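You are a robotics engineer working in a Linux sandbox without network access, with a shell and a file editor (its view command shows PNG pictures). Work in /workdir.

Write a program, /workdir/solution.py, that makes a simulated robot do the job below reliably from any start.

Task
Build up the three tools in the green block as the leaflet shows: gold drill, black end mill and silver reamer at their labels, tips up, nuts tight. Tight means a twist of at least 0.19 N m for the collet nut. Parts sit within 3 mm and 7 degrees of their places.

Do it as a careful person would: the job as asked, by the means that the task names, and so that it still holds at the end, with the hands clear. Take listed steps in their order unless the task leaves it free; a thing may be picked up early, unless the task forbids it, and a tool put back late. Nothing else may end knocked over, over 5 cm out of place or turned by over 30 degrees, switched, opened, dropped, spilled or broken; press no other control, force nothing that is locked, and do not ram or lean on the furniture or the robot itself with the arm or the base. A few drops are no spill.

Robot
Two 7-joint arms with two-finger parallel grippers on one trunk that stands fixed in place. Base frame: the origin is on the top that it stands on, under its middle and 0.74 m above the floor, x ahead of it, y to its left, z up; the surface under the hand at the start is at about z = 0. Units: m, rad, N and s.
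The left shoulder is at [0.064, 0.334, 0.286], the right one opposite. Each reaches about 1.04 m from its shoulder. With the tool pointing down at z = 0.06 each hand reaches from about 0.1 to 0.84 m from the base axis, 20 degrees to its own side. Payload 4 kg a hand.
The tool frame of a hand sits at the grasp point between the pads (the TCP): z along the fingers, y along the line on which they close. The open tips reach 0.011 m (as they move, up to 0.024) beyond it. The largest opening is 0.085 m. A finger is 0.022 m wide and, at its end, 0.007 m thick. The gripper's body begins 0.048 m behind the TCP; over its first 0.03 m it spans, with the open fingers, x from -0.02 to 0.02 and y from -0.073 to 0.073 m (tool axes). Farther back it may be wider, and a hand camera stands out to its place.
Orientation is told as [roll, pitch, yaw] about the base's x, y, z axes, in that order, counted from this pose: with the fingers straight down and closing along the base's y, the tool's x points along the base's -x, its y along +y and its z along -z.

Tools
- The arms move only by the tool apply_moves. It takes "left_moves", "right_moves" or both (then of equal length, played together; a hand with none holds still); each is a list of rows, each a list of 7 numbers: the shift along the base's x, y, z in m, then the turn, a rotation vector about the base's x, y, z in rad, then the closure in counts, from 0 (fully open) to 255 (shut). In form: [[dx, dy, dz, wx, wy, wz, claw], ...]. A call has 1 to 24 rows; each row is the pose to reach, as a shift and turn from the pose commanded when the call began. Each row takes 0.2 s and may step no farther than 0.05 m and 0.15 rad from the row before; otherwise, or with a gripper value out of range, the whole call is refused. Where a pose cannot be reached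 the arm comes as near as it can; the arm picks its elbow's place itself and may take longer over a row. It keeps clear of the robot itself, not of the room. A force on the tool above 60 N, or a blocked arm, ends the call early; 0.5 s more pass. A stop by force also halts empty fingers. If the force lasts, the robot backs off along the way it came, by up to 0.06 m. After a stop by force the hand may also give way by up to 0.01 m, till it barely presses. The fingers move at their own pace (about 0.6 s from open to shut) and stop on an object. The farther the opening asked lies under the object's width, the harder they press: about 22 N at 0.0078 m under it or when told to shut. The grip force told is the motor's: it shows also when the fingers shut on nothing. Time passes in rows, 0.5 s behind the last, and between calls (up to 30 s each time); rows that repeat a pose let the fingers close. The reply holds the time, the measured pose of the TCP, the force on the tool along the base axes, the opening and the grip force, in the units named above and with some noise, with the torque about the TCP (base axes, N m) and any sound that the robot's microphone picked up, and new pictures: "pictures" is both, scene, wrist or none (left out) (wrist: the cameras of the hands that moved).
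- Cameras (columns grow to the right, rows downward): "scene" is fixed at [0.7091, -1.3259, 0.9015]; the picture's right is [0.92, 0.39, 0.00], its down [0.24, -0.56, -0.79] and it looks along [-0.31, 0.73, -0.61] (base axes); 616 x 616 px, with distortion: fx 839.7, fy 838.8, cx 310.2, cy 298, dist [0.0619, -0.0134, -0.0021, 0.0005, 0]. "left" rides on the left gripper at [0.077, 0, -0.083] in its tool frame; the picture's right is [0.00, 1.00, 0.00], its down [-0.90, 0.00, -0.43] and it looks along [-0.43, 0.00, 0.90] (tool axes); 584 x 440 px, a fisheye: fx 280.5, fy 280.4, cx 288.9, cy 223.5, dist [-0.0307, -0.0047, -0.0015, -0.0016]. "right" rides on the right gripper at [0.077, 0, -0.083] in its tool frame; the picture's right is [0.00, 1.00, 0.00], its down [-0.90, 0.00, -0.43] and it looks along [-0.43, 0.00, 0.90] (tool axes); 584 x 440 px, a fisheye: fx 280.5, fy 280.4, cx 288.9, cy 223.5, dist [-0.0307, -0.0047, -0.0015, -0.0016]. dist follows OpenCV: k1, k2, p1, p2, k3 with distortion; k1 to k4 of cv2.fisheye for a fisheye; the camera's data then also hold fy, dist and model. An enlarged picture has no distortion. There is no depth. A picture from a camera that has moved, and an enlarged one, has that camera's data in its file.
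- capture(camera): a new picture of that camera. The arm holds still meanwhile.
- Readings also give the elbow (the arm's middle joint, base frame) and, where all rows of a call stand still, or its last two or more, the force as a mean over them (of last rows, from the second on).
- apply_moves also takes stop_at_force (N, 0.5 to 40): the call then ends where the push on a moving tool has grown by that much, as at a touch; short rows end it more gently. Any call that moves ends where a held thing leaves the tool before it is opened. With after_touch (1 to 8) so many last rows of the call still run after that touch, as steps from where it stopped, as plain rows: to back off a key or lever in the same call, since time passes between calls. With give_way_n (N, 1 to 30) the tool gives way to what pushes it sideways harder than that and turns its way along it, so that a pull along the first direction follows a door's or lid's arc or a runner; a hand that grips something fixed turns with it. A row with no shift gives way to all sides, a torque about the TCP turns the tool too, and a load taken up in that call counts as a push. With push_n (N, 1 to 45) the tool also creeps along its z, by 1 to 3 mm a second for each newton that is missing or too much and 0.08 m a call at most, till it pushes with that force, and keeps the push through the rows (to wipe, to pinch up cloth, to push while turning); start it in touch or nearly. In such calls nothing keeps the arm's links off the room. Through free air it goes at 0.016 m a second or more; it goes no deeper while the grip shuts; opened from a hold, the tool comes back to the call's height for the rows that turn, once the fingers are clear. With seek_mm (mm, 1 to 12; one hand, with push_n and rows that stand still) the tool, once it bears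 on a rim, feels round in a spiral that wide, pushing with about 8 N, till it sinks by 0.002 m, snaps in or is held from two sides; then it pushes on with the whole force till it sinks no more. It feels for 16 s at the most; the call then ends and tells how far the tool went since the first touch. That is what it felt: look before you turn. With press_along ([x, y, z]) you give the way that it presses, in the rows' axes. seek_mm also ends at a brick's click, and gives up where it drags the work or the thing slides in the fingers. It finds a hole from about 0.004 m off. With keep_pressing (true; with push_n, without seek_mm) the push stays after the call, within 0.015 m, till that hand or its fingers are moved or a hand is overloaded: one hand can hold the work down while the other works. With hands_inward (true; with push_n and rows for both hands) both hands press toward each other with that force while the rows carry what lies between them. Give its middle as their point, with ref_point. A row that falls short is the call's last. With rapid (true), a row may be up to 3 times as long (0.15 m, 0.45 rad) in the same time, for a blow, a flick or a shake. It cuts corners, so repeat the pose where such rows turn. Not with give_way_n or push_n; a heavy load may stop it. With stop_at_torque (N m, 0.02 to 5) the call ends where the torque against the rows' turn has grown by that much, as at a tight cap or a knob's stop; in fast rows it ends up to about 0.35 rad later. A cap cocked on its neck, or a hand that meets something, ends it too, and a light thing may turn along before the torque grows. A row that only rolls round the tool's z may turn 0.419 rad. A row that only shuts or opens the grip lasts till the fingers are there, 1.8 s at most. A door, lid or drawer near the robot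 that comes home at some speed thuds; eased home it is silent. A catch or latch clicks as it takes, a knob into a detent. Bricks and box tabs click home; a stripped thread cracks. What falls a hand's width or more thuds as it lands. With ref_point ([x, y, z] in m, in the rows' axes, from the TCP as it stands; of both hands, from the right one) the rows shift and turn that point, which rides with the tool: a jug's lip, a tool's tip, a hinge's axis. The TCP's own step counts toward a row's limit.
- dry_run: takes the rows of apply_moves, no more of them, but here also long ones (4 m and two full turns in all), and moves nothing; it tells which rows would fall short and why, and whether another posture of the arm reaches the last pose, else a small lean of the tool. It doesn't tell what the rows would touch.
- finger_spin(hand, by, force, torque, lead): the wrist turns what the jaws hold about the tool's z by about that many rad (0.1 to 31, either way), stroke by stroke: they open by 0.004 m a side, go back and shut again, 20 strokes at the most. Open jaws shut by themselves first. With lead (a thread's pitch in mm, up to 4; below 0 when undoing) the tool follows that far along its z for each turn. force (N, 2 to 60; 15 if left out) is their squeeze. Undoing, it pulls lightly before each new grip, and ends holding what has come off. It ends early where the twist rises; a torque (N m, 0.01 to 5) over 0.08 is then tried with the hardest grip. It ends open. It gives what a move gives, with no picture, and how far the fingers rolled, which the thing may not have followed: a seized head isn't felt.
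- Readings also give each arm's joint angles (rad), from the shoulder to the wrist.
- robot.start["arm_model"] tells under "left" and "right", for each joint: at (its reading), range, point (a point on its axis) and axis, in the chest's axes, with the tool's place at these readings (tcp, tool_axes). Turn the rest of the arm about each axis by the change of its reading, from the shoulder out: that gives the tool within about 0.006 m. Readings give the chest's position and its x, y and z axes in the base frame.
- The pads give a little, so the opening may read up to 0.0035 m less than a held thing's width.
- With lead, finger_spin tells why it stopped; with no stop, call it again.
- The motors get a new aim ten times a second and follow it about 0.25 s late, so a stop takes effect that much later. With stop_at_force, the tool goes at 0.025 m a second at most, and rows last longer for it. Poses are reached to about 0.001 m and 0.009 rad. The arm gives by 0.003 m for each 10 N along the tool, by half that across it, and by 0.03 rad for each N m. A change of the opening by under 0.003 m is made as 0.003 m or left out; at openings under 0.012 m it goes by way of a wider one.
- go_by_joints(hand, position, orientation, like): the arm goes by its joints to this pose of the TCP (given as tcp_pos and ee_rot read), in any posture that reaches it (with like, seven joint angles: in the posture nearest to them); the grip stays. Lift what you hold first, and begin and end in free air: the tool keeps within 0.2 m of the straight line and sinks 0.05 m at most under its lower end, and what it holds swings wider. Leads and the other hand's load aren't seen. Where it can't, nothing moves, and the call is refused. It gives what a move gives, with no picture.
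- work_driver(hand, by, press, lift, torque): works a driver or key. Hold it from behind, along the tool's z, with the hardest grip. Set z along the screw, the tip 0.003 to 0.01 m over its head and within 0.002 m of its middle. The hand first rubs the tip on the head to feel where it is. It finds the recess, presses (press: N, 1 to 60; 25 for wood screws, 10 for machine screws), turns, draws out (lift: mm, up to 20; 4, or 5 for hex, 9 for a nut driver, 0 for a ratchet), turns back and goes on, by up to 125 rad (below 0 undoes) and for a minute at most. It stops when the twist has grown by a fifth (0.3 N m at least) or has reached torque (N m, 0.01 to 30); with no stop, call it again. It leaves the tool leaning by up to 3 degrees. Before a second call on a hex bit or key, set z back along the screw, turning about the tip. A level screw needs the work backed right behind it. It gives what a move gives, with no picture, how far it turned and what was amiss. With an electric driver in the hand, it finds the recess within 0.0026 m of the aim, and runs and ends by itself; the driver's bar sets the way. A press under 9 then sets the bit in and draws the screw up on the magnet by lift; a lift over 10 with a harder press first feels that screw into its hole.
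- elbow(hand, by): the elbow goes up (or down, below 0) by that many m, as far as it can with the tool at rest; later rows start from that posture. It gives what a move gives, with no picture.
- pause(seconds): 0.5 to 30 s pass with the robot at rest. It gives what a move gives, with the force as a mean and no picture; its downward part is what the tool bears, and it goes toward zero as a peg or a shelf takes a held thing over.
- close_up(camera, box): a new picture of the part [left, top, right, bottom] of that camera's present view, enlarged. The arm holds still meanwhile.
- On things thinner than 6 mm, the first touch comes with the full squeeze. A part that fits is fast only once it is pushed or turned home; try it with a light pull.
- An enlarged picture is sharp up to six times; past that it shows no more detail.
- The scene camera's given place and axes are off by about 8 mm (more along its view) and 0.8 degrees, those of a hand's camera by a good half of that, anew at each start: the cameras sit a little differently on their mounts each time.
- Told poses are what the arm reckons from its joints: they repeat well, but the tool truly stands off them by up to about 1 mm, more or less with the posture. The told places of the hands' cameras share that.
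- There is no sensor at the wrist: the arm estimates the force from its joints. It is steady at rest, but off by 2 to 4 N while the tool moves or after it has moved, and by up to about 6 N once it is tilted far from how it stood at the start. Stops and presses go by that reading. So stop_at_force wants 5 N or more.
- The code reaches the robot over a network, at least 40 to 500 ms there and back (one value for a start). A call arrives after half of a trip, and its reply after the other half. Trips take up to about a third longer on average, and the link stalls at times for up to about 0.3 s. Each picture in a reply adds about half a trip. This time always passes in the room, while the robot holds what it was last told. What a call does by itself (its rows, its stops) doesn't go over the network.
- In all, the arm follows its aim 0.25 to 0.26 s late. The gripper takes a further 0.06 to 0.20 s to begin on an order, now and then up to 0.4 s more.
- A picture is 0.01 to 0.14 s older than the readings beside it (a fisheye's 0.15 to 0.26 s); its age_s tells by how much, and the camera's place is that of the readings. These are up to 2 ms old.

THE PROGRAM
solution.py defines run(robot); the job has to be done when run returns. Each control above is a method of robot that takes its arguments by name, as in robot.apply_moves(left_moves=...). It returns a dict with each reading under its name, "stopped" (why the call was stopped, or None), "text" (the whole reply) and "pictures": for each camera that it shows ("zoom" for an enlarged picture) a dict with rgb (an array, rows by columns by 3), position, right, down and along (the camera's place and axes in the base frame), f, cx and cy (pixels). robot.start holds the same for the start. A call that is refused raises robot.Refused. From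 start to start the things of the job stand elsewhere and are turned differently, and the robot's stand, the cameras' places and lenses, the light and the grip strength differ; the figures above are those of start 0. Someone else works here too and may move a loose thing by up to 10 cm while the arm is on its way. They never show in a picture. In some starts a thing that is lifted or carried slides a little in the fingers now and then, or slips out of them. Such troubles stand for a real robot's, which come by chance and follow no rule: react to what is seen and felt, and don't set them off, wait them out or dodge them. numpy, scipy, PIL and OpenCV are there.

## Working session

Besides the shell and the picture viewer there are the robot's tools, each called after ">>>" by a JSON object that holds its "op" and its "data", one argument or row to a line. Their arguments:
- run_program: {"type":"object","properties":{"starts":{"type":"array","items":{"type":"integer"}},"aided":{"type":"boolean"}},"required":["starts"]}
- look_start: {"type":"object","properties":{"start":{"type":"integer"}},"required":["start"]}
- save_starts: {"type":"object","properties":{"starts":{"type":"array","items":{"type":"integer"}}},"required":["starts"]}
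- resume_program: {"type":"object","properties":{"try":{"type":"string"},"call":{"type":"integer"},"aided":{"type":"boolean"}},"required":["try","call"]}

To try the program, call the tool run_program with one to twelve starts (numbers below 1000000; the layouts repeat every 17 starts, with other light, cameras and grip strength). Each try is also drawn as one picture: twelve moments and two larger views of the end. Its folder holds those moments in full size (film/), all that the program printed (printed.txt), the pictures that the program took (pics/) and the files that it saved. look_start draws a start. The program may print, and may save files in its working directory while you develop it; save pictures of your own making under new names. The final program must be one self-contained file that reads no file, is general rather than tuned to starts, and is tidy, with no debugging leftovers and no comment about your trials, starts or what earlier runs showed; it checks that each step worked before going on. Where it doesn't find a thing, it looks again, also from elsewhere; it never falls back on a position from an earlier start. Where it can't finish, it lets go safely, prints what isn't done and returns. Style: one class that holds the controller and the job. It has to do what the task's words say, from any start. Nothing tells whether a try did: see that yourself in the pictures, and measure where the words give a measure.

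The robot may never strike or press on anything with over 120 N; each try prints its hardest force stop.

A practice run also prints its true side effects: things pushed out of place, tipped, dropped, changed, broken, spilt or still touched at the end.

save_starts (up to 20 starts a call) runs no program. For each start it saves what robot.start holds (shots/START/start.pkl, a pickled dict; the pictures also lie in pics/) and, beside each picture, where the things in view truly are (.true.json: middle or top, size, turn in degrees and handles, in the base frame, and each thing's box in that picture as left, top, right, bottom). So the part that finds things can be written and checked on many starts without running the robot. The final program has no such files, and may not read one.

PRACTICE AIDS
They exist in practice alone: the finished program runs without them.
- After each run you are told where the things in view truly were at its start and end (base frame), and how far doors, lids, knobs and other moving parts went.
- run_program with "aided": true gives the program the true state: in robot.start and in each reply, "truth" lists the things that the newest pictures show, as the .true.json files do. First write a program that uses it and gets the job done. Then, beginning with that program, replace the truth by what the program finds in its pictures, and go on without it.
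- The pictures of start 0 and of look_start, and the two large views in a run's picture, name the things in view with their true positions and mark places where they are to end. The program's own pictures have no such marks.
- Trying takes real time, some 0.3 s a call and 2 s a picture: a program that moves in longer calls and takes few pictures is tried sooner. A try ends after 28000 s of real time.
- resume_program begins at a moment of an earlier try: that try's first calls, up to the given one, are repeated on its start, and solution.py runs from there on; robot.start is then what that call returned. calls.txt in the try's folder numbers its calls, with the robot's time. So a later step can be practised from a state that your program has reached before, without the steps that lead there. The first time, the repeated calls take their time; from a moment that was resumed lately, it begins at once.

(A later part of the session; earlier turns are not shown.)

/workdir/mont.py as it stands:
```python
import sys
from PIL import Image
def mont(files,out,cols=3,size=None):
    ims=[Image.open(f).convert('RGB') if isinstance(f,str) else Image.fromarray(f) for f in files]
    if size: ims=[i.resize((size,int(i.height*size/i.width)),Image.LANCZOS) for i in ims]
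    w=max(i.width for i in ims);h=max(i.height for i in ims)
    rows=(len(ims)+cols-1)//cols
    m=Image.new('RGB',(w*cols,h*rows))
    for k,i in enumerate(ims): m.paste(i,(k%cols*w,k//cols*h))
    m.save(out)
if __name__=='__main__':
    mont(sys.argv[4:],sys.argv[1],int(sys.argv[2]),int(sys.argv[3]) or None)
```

```bash
cd /workdir; d=$(ls -dt runs/* | head -1); echo $d; cat $d/printed.txt; cat $d/calls.txt; ls $d/pics
```

```text
runs/004_start0
/workdir/runs/004_start0 ['Refused', 'start']
DRY right [0.108, -0.218, 0.085] (0, 0, 0) 0.87
{'stopped': None, 'right hand would fall short': "row 1 (row 1: the arm would meet the robot's body; short by 0.169 m and 0.0 rad; no clear posture reaches the last pose from here; it does with the tool turned by [-0.524, 0.0, 0.0] rad about the base axes)"}
TEXT right hand would fall short: row 1 (row 1: the arm would meet the robot's body; short by 0.169 m and 0.0 rad; no clear posture reaches the last pose from here; it does with the tool turned by [-0.524, 0.0, 0.0] rad about the base axes)
DRY right [0.22, -0.332, 0.03] (0, 0, 0) 0.8
{'stopped': None, 'right hand would fall short': 'row 1 (row 1: joint 4 at its end (1 is at the shoulder); short by 0.094 m and 0.0 rad; no clear posture reaches the last pose from here; it does with the tool turned by [0.0, 0.262, 0.0] rad about the base axes)'}
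TEXT right hand would fall short: row 1 (row 1: joint 4 at its end (1 is at the shoulder); short by 0.094 m and 0.0 rad; no clear posture reaches the last pose from here; it does with the tool turned by [0.0, 0.262, 0.0] rad about the base axes)
DRY right [0.2, -0.18, 0.15] (0, 0, 0) 0.31
{'stopped': None, 'every row is in reach': ''}
TEXT every row is in reach
DRY right [0.2, -0.18, 0.15] (0, 0, 1.5) 0.36
{'stopped': None, 'every row is in reach': ''}
TEXT every row is in reach
DRY right [0.2, -0.18, 0.15] (0, 0, -1.5) 0.99
{'stopped': None, 'right hand would fall short': "row 1 (row 1: the arm would meet the robot's body; short by 0.083 m and 0.314 rad; another posture of the arm reaches the last pose)"}
TEXT right hand would fall short: row 1 (row 1: the arm would meet the robot's body; short by 0.083 m and 0.314 rad; another posture of the arm reaches the last pose)
DRY right [0.2, -0.18, 0.15] (0, 0, 3) 0.36
{'stopped': None, 'every row is in reach': ''}
TEXT every row is in reach
DRY left [0.108, -0.218, 0.085] (0, 0, 0) 0.9
{'stopped': None, 'left hand would fall short': "row 1 (row 1: the arm would meet the robot's body; short by 0.006 m and 0.0 rad; no clear posture reaches the last pose from here; it does with the tool turned by [-0.262, 0.0, 0.0] rad about the base axes)"}
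TEXT left hand would fall short: row 1 (row 1: the arm would meet the robot's body; short by 0.006 m and 0.0 rad; no clear posture reaches the last pose from here; it does with the tool turned by [-0.262, 0.0, 0.0] rad about the base axes)
DRY left [0.34, -0.31, 0.15] (0, 0, 0) 0.34
{'stopped': None, 'every row is in reach': ''}
TEXT every row is in reach
DRY left [0.0, 0.0, 0.1] (0, 0, 0) 1.03
{'stopped': None, 'left hand would fall short': "row 1 (row 1: the arm would meet the robot's body; short by 0.091 m and 0.0 rad; no clear posture reaches the last pose from here; it does with the tool turned by [-0.367, 0.367, 0.0] rad about the base axes)"}
TEXT left hand would fall short: row 1 (row 1: the arm would meet the robot's body; short by 0.091 m and 0.0 rad; no clear posture reaches the last pose from here; it does with the tool turned by [-0.367, 0.367, 0.0] rad about the base axes)
{'stopped': None, 'time': 5.6, 'left_tcp_pos': [0.4578, -0.045, 0.3746], 'left_ee_rot': [-0.002, 0.002, 0.0], 'left_ft_force': [0.0, 0.0, -0.1], 'left_torque': [-0.02, -0.01, 0.01], 'left_gripper_width': 0.0853, 'left_gripper_force': 0.1, 'left_joint angles': [0.752, 0.597, -0.002, 0.813, 0.0, 1.731, 2.388], 'left_elbow': [0.2371, 0.1718, 0.6342], 'right_tcp_pos': [0.3122, -0.292, 0.2919], 'right_ee_rot': [-0.003, -0.002, 0.0], 'right_ft_force': [0.6, -3.7, 0.6], 'right_torque': [0.64, -0.05, 0.25], 'right_gripper_width': 0.0853, 'right_gripper_force': 0.0, 'right_joint angles': [-0.998, -0.161, -0.967, 1.983, -0.136, 1.251, -3.061], 'right_elbow': [0.014, -0.273, 0.7], "right joints allow a turn about the tool's z of": [1.222, -6.283], 'chest position': [-0.0, -0.0001, 0.2858], 'chest axes': [[1.0, 0.0, 0.0], [0.0, 1.0, 0.0], [0.0, 0.0, 1.0]]}
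TEXT time: 5.6
left_tcp_pos: [0.4578, -0.045, 0.3746]
left_ee_rot: [-0.002, 0.002, 0.0]
left_ft_force: [0.0, 0.0, -0.1]
left_torque: [-0.02, -0.01, 0.01]
left_gripper_width: 0.0853
left_gripper_force: 0.1
left_joint angles: [0.752, 0.597, -0.002, 0.813, 0.0, 1.731, 2.388]
left_elbow: [0.2371, 0.1718, 0.6342]
right_tcp_pos: [0.3122, -0.292, 0.2919]
right_ee_rot: [-0.003, -0.002, 0.0]
right_ft_force: [0.6, -3.7, 0.6]
right_torque: [0.64, -0.05, 0.25]
right_gripper_width: 0.0853
right_gripper_force: 0.0
right_joint angles: [-0.998, -0.161, -0.967, 1.983, -0.136, 1.251, -3.061]
right_elbow: [0.014, -0.273, 0.7]
right joints allow a turn about the tool's z of: [1.222, -6.283]
chest position: [-0.0, -0.0001, 0.2858]
chest axes: [[1.0, 0.0, 0.0], [0.0, 1.0, 0.0], [0.0, 0.0, 1.0]]
{'stopped': None, 'taken': ''}
TEXT taken
{'stopped': None, '2.56 times; it has an f, cx and cy of its own': ''}
TEXT 2.56 times; it has an f, cx and cy of its own
{'position': array([ 0.2358, -0.2922,  0.3753]), 'right': array([-7.0e-04,  1.0e+00,  1.3e-03]), 'down': array([9.023e-01, 1.000e-04, 4.310e-01]), 'along': array([ 0.431 ,  0.0015, -0.9023]), 'f': 718.4, 'cx': 255.8, 'cy': 367.0, 'age_s': 0.192, 'rgb': (584, 584, 3)}
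{'stopped': None, '2.52 times; it has an f, cx and cy of its own': ''}
TEXT 2.52 times; it has an f, cx and cy of its own
{'position': array([ 0.2358, -0.2922,  0.3752]), 'right': array([-6.0e-04,  1.0e+00,  1.5e-03]), 'down': array([ 0.9024, -0.    ,  0.4309]), 'along': array([ 0.4309,  0.0016, -0.9024]), 'f': 706.1, 'cx': -277.0, 'cy': 876.7, 'age_s': 0.192, 'rgb': (584, 584, 3)}
{'stopped': None, 'time': 7.9, 'left_tcp_pos': [0.4577, -0.0449, 0.3747], 'left_ee_rot': [-0.002, 0.002, 0.0], 'left_ft_force': [-0.1, 0.0, 0.0], 'left_mean force': [-0.06, 0.01, -0.04], 'left_torque': [-0.01, -0.01, -0.02], 'left_gripper_width': 0.0853, 'left_gripper_force': 0.1, 'left_joint angles': [0.75, 0.597, -0.002, 0.813, 0.0, 1.731, 2.388], 'left_elbow': [0.2361, 0.173, 0.6339], 'right_tcp_pos': [0.3126, -0.2918, 0.2919], 'right_ee_rot': [0.0, -0.002, 0.0], 'right_ft_force': [0.2, -3.5, 0.4], 'right_mean force': [0.26, -3.54, 0.45], 'right_torque': [0.56, -0.09, 0.23], 'right_gripper_width': 0.0853, 'right_gripper_force': 0.2, 'right_joint angles': [-0.997, -0.157, -0.965, 1.983, -0.136, 1.251, -3.061], 'right_elbow': [0.015, -0.2749, 0.701], 'chest position': [-0.0, -0.0001, 0.2858], 'chest axes': [[1.0, 0.0, 0.0], [0.0, 1.0, 0.0], [0.0, 0.0, 1.0]]}
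TEXT time: 7.9
left_tcp_pos: [0.4577, -0.0449, 0.3747]
left_ee_rot: [-0.002, 0.002, 0.0]
left_ft_force: [-0.1, 0.0, 0.0]
left_mean force: [-0.06, 0.01, -0.04]
left_torque: [-0.01, -0.01, -0.02]
left_gripper_width: 0.0853
left_gripper_force: 0.1
left_joint angles: [0.75, 0.597, -0.002, 0.813, 0.0, 1.731, 2.388]
left_elbow: [0.2361, 0.173, 0.6339]
right_tcp_pos: [0.3126, -0.2918, 0.2919]
right_ee_rot: [0.0, -0.002, 0.0]
right_ft_force: [0.2, -3.5, 0.4]
right_mean force: [0.26, -3.54, 0.45]
right_torque: [0.56, -0.09, 0.23]
right_gripper_width: 0.0853
right_gripper_force: 0.2
right_joint angles: [-0.997, -0.157, -0.965, 1.983, -0.136, 1.251, -3.061]
right_elbow: [0.015, -0.2749, 0.701]
chest position: [-0.0, -0.0001, 0.2858]
chest axes: [[1.0, 0.0, 0.0], [0.0, 1.0, 0.0], [0.0, 0.0, 1.0]]
{'stopped': None, 'time': 10.2, 'left_tcp_pos': [0.4578, -0.0449, 0.3747], 'left_ee_rot': [-0.002, 0.002, 0.0], 'left_ft_force': [0.0, 0.0, 0.0], 'left_torque': [-0.01, -0.01, 0.01], 'left_gripper_width': 0.0853, 'left_gripper_force': 0.1, 'left_joint angles': [0.752, 0.597, -0.002, 0.813, 0.0, 1.731, 2.388], 'left_elbow': [0.2372, 0.172, 0.6341], 'right_tcp_pos': [0.3125, -0.292, 0.2919], 'right_ee_rot': [-0.002, -0.002, 0.0], 'right_ft_force': [0.3, -2.1, 0.0], 'right_torque': [0.35, 0.02, 0.13], 'right_gripper_width': 0.0853, 'right_gripper_force': 0.0, 'right_joint angles': [-1.583, -0.508, -1.105, 1.981, -0.456, 1.421, -2.536], 'right_elbow': [0.054, -0.12, 0.6509], 'chest position': [-0.0, -0.0001, 0.2858], 'chest axes': [[1.0, 0.0, 0.0], [0.0, 1.0, 0.0], [0.0, 0.0, 1.0]]}
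TEXT time: 10.2
left_tcp_pos: [0.4578, -0.0449, 0.3747]
left_ee_rot: [-0.002, 0.002, 0.0]
left_ft_force: [0.0, 0.0, 0.0]
left_torque: [-0.01, -0.01, 0.01]
left_gripper_width: 0.0853
left_gripper_force: 0.1
left_joint angles: [0.752, 0.597, -0.002, 0.813, 0.0, 1.731, 2.388]
left_elbow: [0.2372, 0.172, 0.6341]
right_tcp_pos: [0.3125, -0.292, 0.2919]
right_ee_rot: [-0.002, -0.002, 0.0]
right_ft_force: [0.3, -2.1, 0.0]
right_torque: [0.35, 0.02, 0.13]
right_gripper_width: 0.0853
right_gripper_force: 0.0
right_joint angles: [-1.583, -0.508, -1.105, 1.981, -0.456, 1.421, -2.536]
right_elbow: [0.054, -0.12, 0.6509]
chest position: [-0.0, -0.0001, 0.2858]
chest axes: [[1.0, 0.0, 0.0], [0.0, 1.0, 0.0], [0.0, 0.0, 1.0]]
1 0.1 s dry_run
2 0.3 s dry_run
3 0.5 s dry_run
4 0.7 s dry_run
5 0.9 s dry_run
6 1.1 s dry_run
7 1.3 s dry_run
8 1.6 s dry_run
9 1.7 s dry_run
10 5.6 s apply_moves
11 6.0 s capture
12 6.3 s close_up
13 6.6 s close_up
14 7.9 s pause
15 10.2 s elbow
000_left.json
000_left.png
000_right.json
000_right.png
000_scene.json
000_scene.png
010_right.json
010_right.png
010_scene.json
010_scene.png
011_right.json
011_right.png
012_zoom.json
012_zoom.png
013_zoom.json
013_zoom.png
```

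```bash
cd /workdir/runs/004_start0; python3 ../../mont.py /tmp/a.png 2 0 pics/010_scene.png pics/010_right.png pics/012_zoom.png pics/013_zoom.png
```

```text
(no output)
```

View /tmp/a.png

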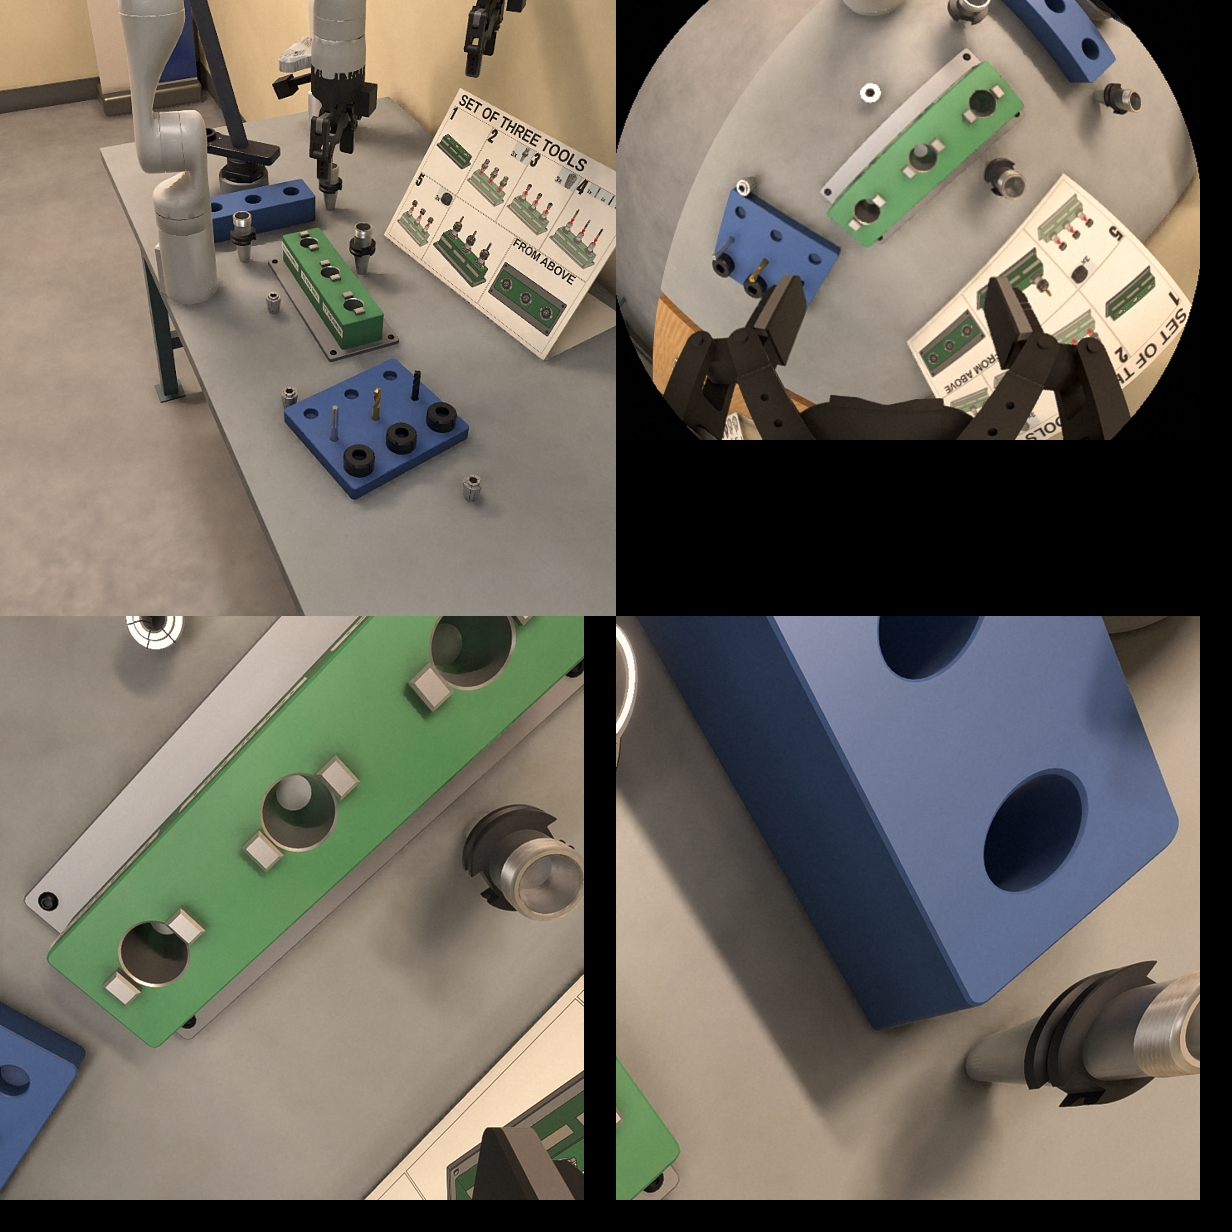

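View /workdir/runs/004_start0/film.png

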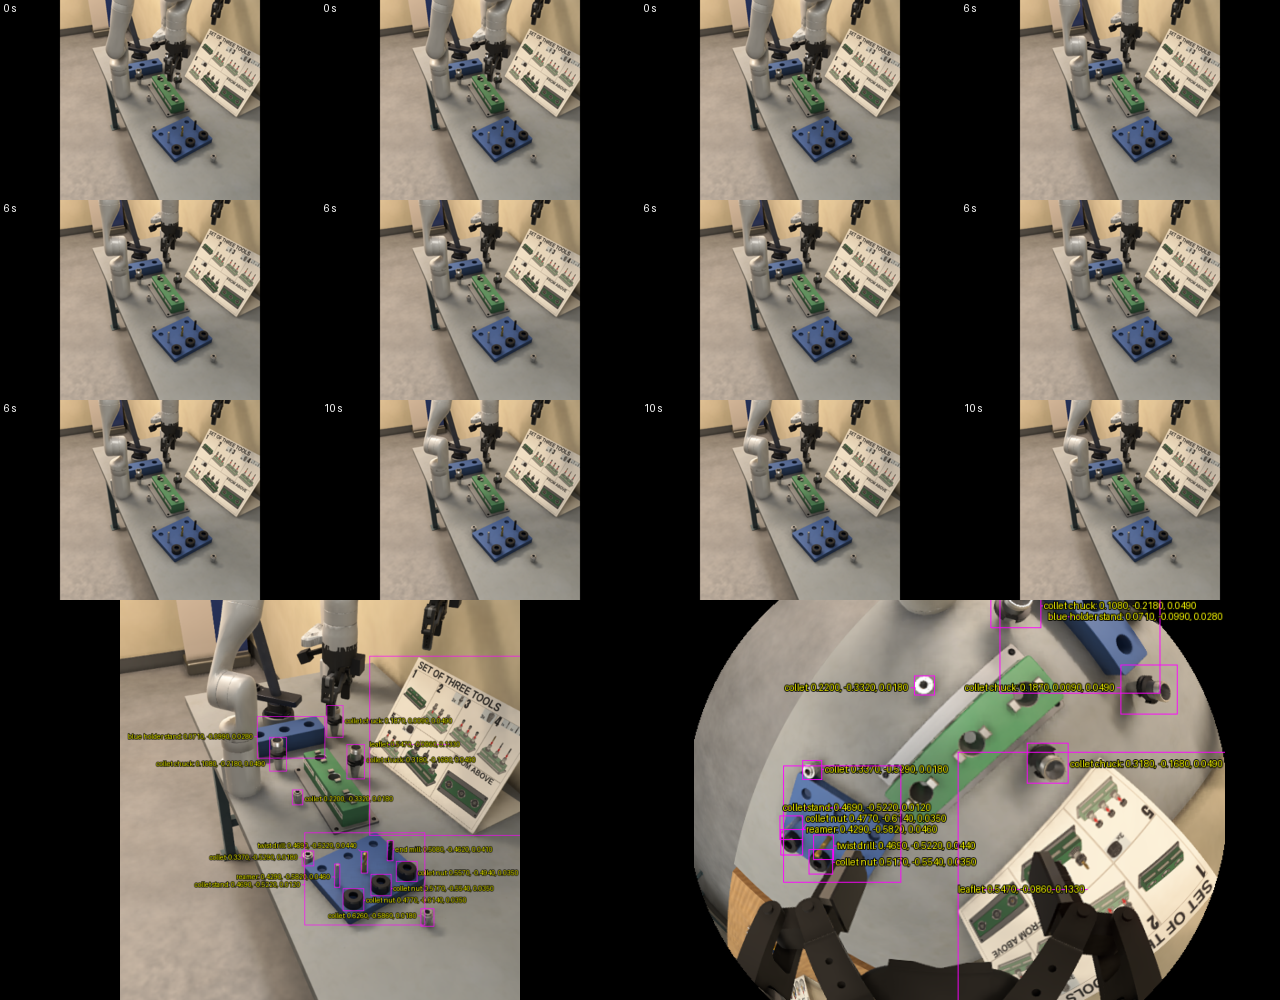

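```bash
mkdir -p /workdir/dev; cd /workdir; cat > dev/lib.py <<'E'
import numpy as np, pickle, cv2, time
from scipy.spatial.transform import Rotation as Ro
R0=np.diag([-1.,1,-1])
CAMP=np.array([0.077,0,-0.083]); CAMR=np.array([[0,1,0],[-0.9026,0,-0.4305],[-0.4305,0,0.9026]])
def rot(yaw,tilt=0,roll=0):
    return Ro.from_euler('ZYX',[yaw,tilt,roll],degrees=True).as_matrix()@R0
class Dev:
    def __init__(s,robot,claw=None):
        s.r=robot; s.st=dict(robot.start); s.claw=claw or dict(left=0,right=0); s.pics=[]
        if 'right_tcp_pos' not in s.st: s.call('pause',seconds=0.5)
    def call(s,n,**k):
        r=getattr(s.r,n)(**k); s.st.update(r); s.last=r; return r
    def pose(s,h):
        return np.array(s.st[h+'_tcp_pos']),Ro.from_euler('xyz',s.st[h+'_ee_rot']).as_matrix()@R0
    def brief(s,h,tag=''):
        r=s.last; o='left' if h=='right' else 'right'
        print(tag,'|'.join(l.replace(h+'_','') for l in r['text'].split('\n') if not l.startswith((o,'chest')) and 'elbow' not in l))
    def go(s,h,p=None,R=None,claw=None,step=0.04,rv=None,hold=0,d=None,**k):
        p0,R0_=s.pose(h)
        d=(np.zeros(3) if p is None else np.array(p)-p0) if d is None else np.array(d,float)
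        if rv is None: rv=np.zeros(3) if R is None else Ro.from_matrix(R@R0_.T).as_rotvec()
        rv=np.array(rv,float)
        if claw is not None: s.claw[h]=claw
        n=int(max(1,np.ceil(np.linalg.norm(d)/step),np.ceil(np.linalg.norm(rv)/0.14)))
        done=0
        while done<n:
            m=min(24-hold,n-done)
            rows=[[*map(float,d*i/n),*map(float,rv*i/n),s.claw[h]] for i in range(1,m+1)]
            rows+=rows[-1:]*hold
            r=s.call('apply_moves',**{h+'_moves':rows},**k); done+=m
            if r['stopped'] or 'short' in r['text']: s.brief(h,'!!'); break
        return r
    def dry(s,h,poses):
        p0,R=s.pose(h)
        rows=[[*map(float,np.array(p)-p0),*map(float,Ro.from_matrix(Q@R.T).as_rotvec()),s.claw[h]] for p,Q in poses]
        return s.r.dry_run(**{h+'_moves':rows})['text']
    def campose(s,h):
        p,R=s.pose(h); return p+R@CAMP, CAMR@R.T
    def snap(s,h,tag):
        r=s.r.capture(camera=h); P=r['pictures'][h]; P.update(tag=tag,hand=h,pose=s.pose(h),q=s.st.get(h+'_joint angles'),width=s.st.get(h+'_gripper_width'),truth=r.get('truth')); s.pics.append(P); return P
    def zoom(s,h,X,rad,tag):
        if h=='scene':
            P=s.r.start['pictures']['scene'] if 'scene' in s.r.start.get('pictures',{}) else s.snap('scene','s')
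            x=np.array([P['right'],P['down'],P['along']])@(np.array(X)-P['position'])
            u=x[:2]/x[2]*P['f']+[P['cx'],P['cy']]; k=rad/x[2]*P['f']; W=H=616
        else:
            c,M=s.campose(h); x=M@(np.array(X)-c); th=np.arctan2(np.hypot(*x[:2]),x[2])
            u=x[:2]/max(1e-9,np.hypot(*x[:2]))*th*(1-0.0307*th**2-0.0047*th**4)*280.5+[288.9,223.5]; k=rad/np.linalg.norm(x)*280; W,H=584,440
        box=[int(max(0,u[0]-k)),int(max(0,u[1]-k)),int(min(W,u[0]+k)),int(min(H,u[1]+k))]
        r=s.r.close_up(camera=h,box=box); P=r['pictures']['zoom']; P.update(tag=tag,hand=h,box=box,truth=r.get('truth'))
        if h!='scene': P.update(pose=s.pose(h),q=s.st[h+'_joint angles'],width=s.st[h+'_gripper_width'])
        s.pics.append(P); return P
    def aim(s,h,X,dist,yaw,tilt,roll=0,**k):
        R=rot(yaw,tilt,roll); c=np.array(X)-R@CAMR[2]*dist
        return s.go(h,c-R@CAMP,R,hold=1,**k)
    def save(s,n='pics.pkl'): pickle.dump(s.pics,open(n,'wb'))
E
cat > solution.py <<'E'
import sys; sys.path.insert(0,'/workdir/dev')
from lib import *
def run(robot):
    d=Dev(robot); h='right'
    B=[0.31,-0.285,0.06]
    try:
        for yaw,tilt,roll,dist in [(0,0,0,.3),(0,15,0,.28),(45,0,0,.26),(45,20,0,.28),(90,10,0,.28),(135,0,0,.28),(180,-10,0,.28),(135,-10,15,.28),(90,0,-15,.26),(45,-12,0,.25)]:
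            d.aim(h,B,dist,yaw,tilt,roll); d.brief(h)
            d.zoom(h,B,0.14,'block'); d.zoom(h,B,0.05,'sock')
        d.go(h,[0.4,-0.45,0.25],rot(45))
        S=[0.469,-0.522,0.03]
        for yaw,tilt,dist in [(45,0,.24),(0,15,.24),(-35,-10,.24)]:
            d.aim(h,S,dist,yaw,tilt); d.brief(h); d.zoom(h,S,0.13,'stand')
        d.go(h,[0.45,-0.5,0.22],rot(45))
        for yaw,tilt in [(100,-40)]:
            d.aim(h,[0.469,-0.522,0.05],.24,yaw,tilt); d.brief(h)
            for X in [[0.469,-0.522,0.05],[0.508,-0.462,0.05],[0.429,-0.582,0.05],[0.517,-0.554,0.035]]: d.zoom(h,X,0.042,'tool')
        d.snap('scene','s')
    finally: d.save()
E
```

```text
(no output)
```

>>> {"op": "run_program", "data": {
  "starts": [0],
  "aided": true
}}

```text
start 0: the program crashed; ended at 46 s after 44 calls; force stops 0; side effects: none; picture: runs/005_start0/film.png
truly, at the start (base frame, m): collet chuck middle [0.187, 0.009, 0.049], turned -23.0 degrees; collet middle [0.22, -0.332, 0.018], turned 100.0 degrees; twist drill middle [0.469, -0.522, 0.044], turned -34.0 degrees; collet chuck middle [0.318, -0.168, 0.049], turned -52.0 degrees; collet middle [0.626, -0.586, 0.018], turned 29.0 degrees; end mill middle [0.508, -0.462, 0.041], turned -34.0 degrees; collet chuck middle [0.108, -0.218, 0.049], turned -8.0 degrees; collet middle [0.337, -0.529, 0.018], turned -154.0 degrees; reamer middle [0.429, -0.582, 0.046], turned -34.0 degrees; collet nut middle [0.477, -0.614, 0.035], turned -34.0 degrees; collet nut middle [0.517, -0.554, 0.035], turned -34.0 degrees; collet nut middle [0.557, -0.494, 0.035], turned -34.0 degrees; leaflet middle [0.547, -0.086, 0.133], turned -35.0 degrees; collet stand middle [0.469, -0.522, 0.012], turned -34.0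 degrees
truly, at the end (base frame, m): collet chuck middle [0.187, 0.009, 0.049], turned -23.0 degrees; collet middle [0.22, -0.332, 0.018], turned 100.0 degrees; twist drill middle [0.469, -0.522, 0.044], turned -34.0 degrees; collet chuck middle [0.318, -0.168, 0.049], turned -52.0 degrees; collet middle [0.626, -0.586, 0.018], turned 29.0 degrees; end mill middle [0.508, -0.462, 0.041], turned -34.0 degrees; collet chuck middle [0.108, -0.218, 0.049], turned -8.0 degrees; collet middle [0.337, -0.529, 0.018], turned -154.0 degrees; reamer middle [0.429, -0.582, 0.046], turned -34.0 degrees; collet nut middle [0.477, -0.614, 0.035], turned -34.0 degrees; collet nut middle [0.517, -0.554, 0.035], turned -34.0 degrees; collet nut middle [0.557, -0.494, 0.035], turned -34.0 degrees; collet stand middle [0.469, -0.522, 0.012], turned -34.0 degrees; leaflet middle [0.547, -0.086, 0.133], turned -35.0 degrees
473, -0.52, 0.853, -0.845]|right joints allow a turn about the tool's z of: [3.316, -6.283]
 time: 28.9|tcp_pos: [0.2684, -0.3274, 0.1927]|ee_rot: [0.0, -0.208, 0.792]|ft_force: [1.4, 0.0, 0.7]|torque: [0.04, 0.16, 0.18]|gripper_width: 0.0853|gripper_force: 0.1|joint angles: [-1.471, -0.295, -0.902, 2.426, -0.55, 0.937, -1.424]|right joints allow a turn about the tool's z of: [2.443, -4.887]
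 time: 33.9|tcp_pos: [0.4499, -0.5408, 0.1638]|ee_rot: [-0.004, 0.005, 0.784]|ft_force: [-0.8, -2.6, 1.8]|torque: [0.39, -0.15, 0.13]|gripper_width: 0.0853|gripper_force: 0.1|joint angles: [-1.063, 0.649, -0.899, 1.719, 0.579, 1.061, -2.391]|right joints allow a turn about the tool's z of: [2.269, -5.934]
 time: 36.3|tcp_pos: [0.4783, -0.5219, 0.1666]|ee_rot: [0.003, 0.258, 0.002]|ft_force: [0.4, 0.5, 3.3]|torque: [-0.09, -0.22, 0.26]|gripper_width: 0.0853|gripper_force: 0.1|joint angles: [-0.627, 0.71, -0.452, 1.403, 0.353, 1.358, -3.026]|right joints allow a turn about the tool's z of: [1.222, -6.283]
 time: 38.7|tcp_pos: [0.4285, -0.4931, 0.157]|ee_rot: [0.0, -0.173, -0.609]|ft_force: [1.4, -2.1, -0.1]|torque: [0.31, 0.18, 0.02]|gripper_width: 0.0853|gripper_force: 0.1|joint angles: [0.068, 0.342, 0.588, 2.065, -0.279, 0.632, -3.061]|right joints allow a turn about the tool's z of: [0.873, -6.283]
 time: 44.6|tcp_pos: [0.4879, -0.6264, 0.1358]|ee_rot: [-0.005, -0.693, 1.752]|ft_force: [-1.2, -2.3, -0.2]|torque: [0.35, -0.24, 0.19]|gripper_width: 0.0853|gripper_force: 0.0|joint angles: [-0.859, 1.112, -0.12, 0.785, -0.284, 1.819, -0.607]|right joints allow a turn about the tool's z of: [2.618, -4.189]
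Traceback (most recent call last):
  File "solution.py", line 18, in run
    d.snap('scene','s')
    ~~~~~~^^^^^^^^^^^^^
  File "/workdir/dev/lib.py", line 40, in snap
    r=s.r.capture(camera=h); P=r['pictures'][h]; P.update(tag=tag,hand=h,pose=s.pose(h),q=s.st.get(h+'_joint angles'),width=s.st.get(h+'_gripper_width'),truth=r.get('truth')); s.pics.append(P); return P
                                                                              ~~~~~~^^^
  File "/workdir/dev/lib.py", line 14, in pose
    return np.array(s.st[h+'_tcp_pos']),Ro.from_euler('xyz',s.st[h+'_ee_rot']).as_matrix()@R0
                    ~~~~^^^^^^^^^^^^^^
KeyError: 'scene_tcp_pos'
```

```bash
cd /workdir; d=$(ls -dt runs/* | head -1); echo $d; cut -c1-330 $d/printed.txt; python3 mont.py /tmp/a.png 5 390 $(ls $d/pics/*zoom.png | head -20); python3 mont.py /tmp/b.png 4 0 $(ls $d/pics/*zoom.png | tail -7) $(ls $d/pics/*scene.png | tail -1)
```

```text
runs/005_start0
 time: 3.1|tcp_pos: [0.2577, -0.2849, 0.2473]|ee_rot: [-0.001, -0.002, 0.0]|ft_force: [1.0, -1.4, -0.8]|torque: [0.23, -0.01, 0.21]|gripper_width: 0.0853|gripper_force: 0.0|joint angles: [-0.689, -0.244, -0.7, 2.21, -0.171, 1.124, -3.063]|right joints allow a turn about the tool's z of: [1.571, -6.283]
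 time: 6.4|tcp_pos: [0.3124, -0.2849, 0.2353]|ee_rot: [0.004, 0.265, 0.002]|ft_force: [-2.1, -2.3, 0.3]|torque: [0.25, -0.43, 0.12]|gripper_width: 0.0853|gripper_force: 0.1|joint angles: [-2.084, -0.407, -1.829, 1.937, -0.326, 1.377, -2.745]|right joints allow a turn about the tool's z of: [1.222, -6.109]
 time: 9.1|tcp_pos: [0.2845, -0.3097, 0.2115]|ee_rot: [-0.005, -0.003, 0.786]|ft_force: [0.1, -1.2, 1.3]|torque: [0.34, -0.02, 0.18]|gripper_width: 0.0853|gripper_force: 0.0|joint angles: [-1.73, 0.155, -1.897, 2.246, 0.183, 0.946, -2.635]|right joints allow a turn about the tool's z of: [0.524, -6.283]
 time: 11.3|tcp_pos: [0.3225, -0.2728, 0.2351]|ee_rot: [0.0, 0.347, 0.782]|ft_force: [0.0, -2.0, 2.4]|torque: [0.45, -0.2, 0.07]|gripper_width: 0.0853|gripper_force: 0.0|joint angles: [-1.939, -0.469, -1.899, 1.881, -0.19, 1.349, -2.236]|right joints allow a turn about the tool's z of: [1.92, -5.76]
 time: 14.0|tcp_pos: [0.3101, -0.2985, 0.2342]|ee_rot: [-0.004, 0.177, 1.574]|ft_force: [1.4, -2.4, -0.3]|torque: [0.45, 0.24, 0.18]|gripper_width: 0.0853|gripper_force: 0.0|joint angles: [-1.679, -0.049, -1.902, 2.115, 0.147, 1.052, -1.866]|right joints allow a turn about the tool's z of: [2.967, -4.887]
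 time: 16.8|tcp_pos: [0.341, -0.3165, 0.2298]|ee_rot: [0.007, 0.0, 2.358]|ft_force: [-0.4, -2.7, 0.3]|torque: [0.38, -0.1, 0.13]|gripper_width: 0.0853|gripper_force: 0.0|joint angles: [-2.122, -0.119, -2.011, 2.068, -0.119, 1.03, -0.613]|right joints allow a turn about the tool's z of: [3.84, -3.665]
 time: 19.5|tcp_pos: [0.3821, -0.2847, 0.2195]|ee_rot: [0.002, -0.176, 3.138]|ft_force: [-1.3, -1.5, 1.9]|torque: [0.22, -0.47, 0.08]|gripper_width: 0.0853|gripper_force: 0.1|joint angles: [-2.447, -0.368, -2.299, 1.841, -0.262, 1.241, 0.243]|right joints allow a turn about the tool's z of: [4.014, -2.967]
 time: 22.2|tcp_pos: [0.3915, -0.3046, 0.214]|ee_rot: [0.26, -0.173, 2.354]|ft_force: [-0.1, 0.2, 3.0]|torque: [0.03, -0.29, 0.2]|gripper_width: 0.0853|gripper_force: 0.0|joint angles: [-2.414, -0.571, -2.11, 1.717, -0.339, 1.412, -0.365]|right joints allow a turn about the tool's z of: [2.094, -3.84]
 time: 26.1|tcp_pos: [0.2702, -0.319, 0.2068]|ee_rot: [-0.26, 0.002, 1.569]|ft_force: [1.2, -1.0, 0.4]|torque: [0.17, 0.14, 0.31]|gripper_width: 0.0853|gripper_force: 0.0|joint angles: [-1.077, -0.461, -0.677, 2.473, -0.52, 0.853, -0.845]|right joints allow a turn about the tool's z of: [3.316, -6.283]
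 time: 28.9|tcp_pos: [0.2684, -0.3274, 0.1927]|ee_rot: [0.0, -0.208, 0.792]|ft_force: [1.4, 0.0, 0.7]|torque: [0.04, 0.16, 0.18]|gripper_width: 0.0853|gripper_force: 0.1|joint angles: [-1.471, -0.295, -0.902, 2.426, -0.55, 0.937, -1.424]|right joints allow a turn about the tool's z of: [2.443, -4.887]
 time: 33.9|tcp_pos: [0.4499, -0.5408, 0.1638]|ee_rot: [-0.004, 0.005, 0.784]|ft_force: [-0.8, -2.6, 1.8]|torque: [0.39, -0.15, 0.13]|gripper_width: 0.0853|gripper_force: 0.1|joint angles: [-1.063, 0.649, -0.899, 1.719, 0.579, 1.061, -2.391]|right joints allow a turn about the tool's z of: [2.269, -5.934]
 time: 36.3|tcp_pos: [0.4783, -0.5219, 0.1666]|ee_rot: [0.003, 0.258, 0.002]|ft_force: [0.4, 0.5, 3.3]|torque: [-0.09, -0.22, 0.26]|gripper_width: 0.0853|gripper_force: 0.1|joint angles: [-0.627, 0.71, -0.452, 1.403, 0.353, 1.358, -3.026]|right joints allow a turn about the tool's z of: [1.222, -6.283]
 time: 38.7|tcp_pos: [0.4285, -0.4931, 0.157]|ee_rot: [0.0, -0.173, -0.609]|ft_force: [1.4, -2.1, -0.1]|torque: [0.31, 0.18, 0.02]|gripper_width: 0.0853|gripper_force: 0.1|joint angles: [0.068, 0.342, 0.588, 2.065, -0.279, 0.632, -3.061]|right joints allow a turn about the tool's z of: [0.873, -6.283]
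 time: 44.6|tcp_pos: [0.4879, -0.6264, 0.1358]|ee_rot: [-0.005, -0.693, 1.752]|ft_force: [-1.2, -2.3, -0.2]|torque: [0.35, -0.24, 0.19]|gripper_width: 0.0853|gripper_force: 0.0|joint angles: [-0.859, 1.112, -0.12, 0.785, -0.284, 1.819, -0.607]|right joints allow a turn about the tool's z of: [2.618, -4.189]
Traceback (most recent call last):
  File "solution.py", line 18, in run
    d.snap('scene','s')
    ~~~~~~^^^^^^^^^^^^^
  File "/workdir/dev/lib.py", line 40, in snap
    r=s.r.capture(camera=h); P=r['pictures'][h]; P.update(tag=tag,hand=h,pose=s.pose(h),q=s.st.get(h+'_joint angles'),width=s.st.get(h+'_gripper_width'),truth=r.get('truth')); s.pics.append(P); return P
                                                                              ~~~~~~^^^
  File "/workdir/dev/lib.py", line 14, in pose
    return np.array(s.st[h+'_tcp_pos']),Ro.from_euler('xyz',s.st[h+'_ee_rot']).as_matrix()@R0
                    ~~~~^^^^^^^^^^^^^^
KeyError: 'scene_tcp_pos'
```

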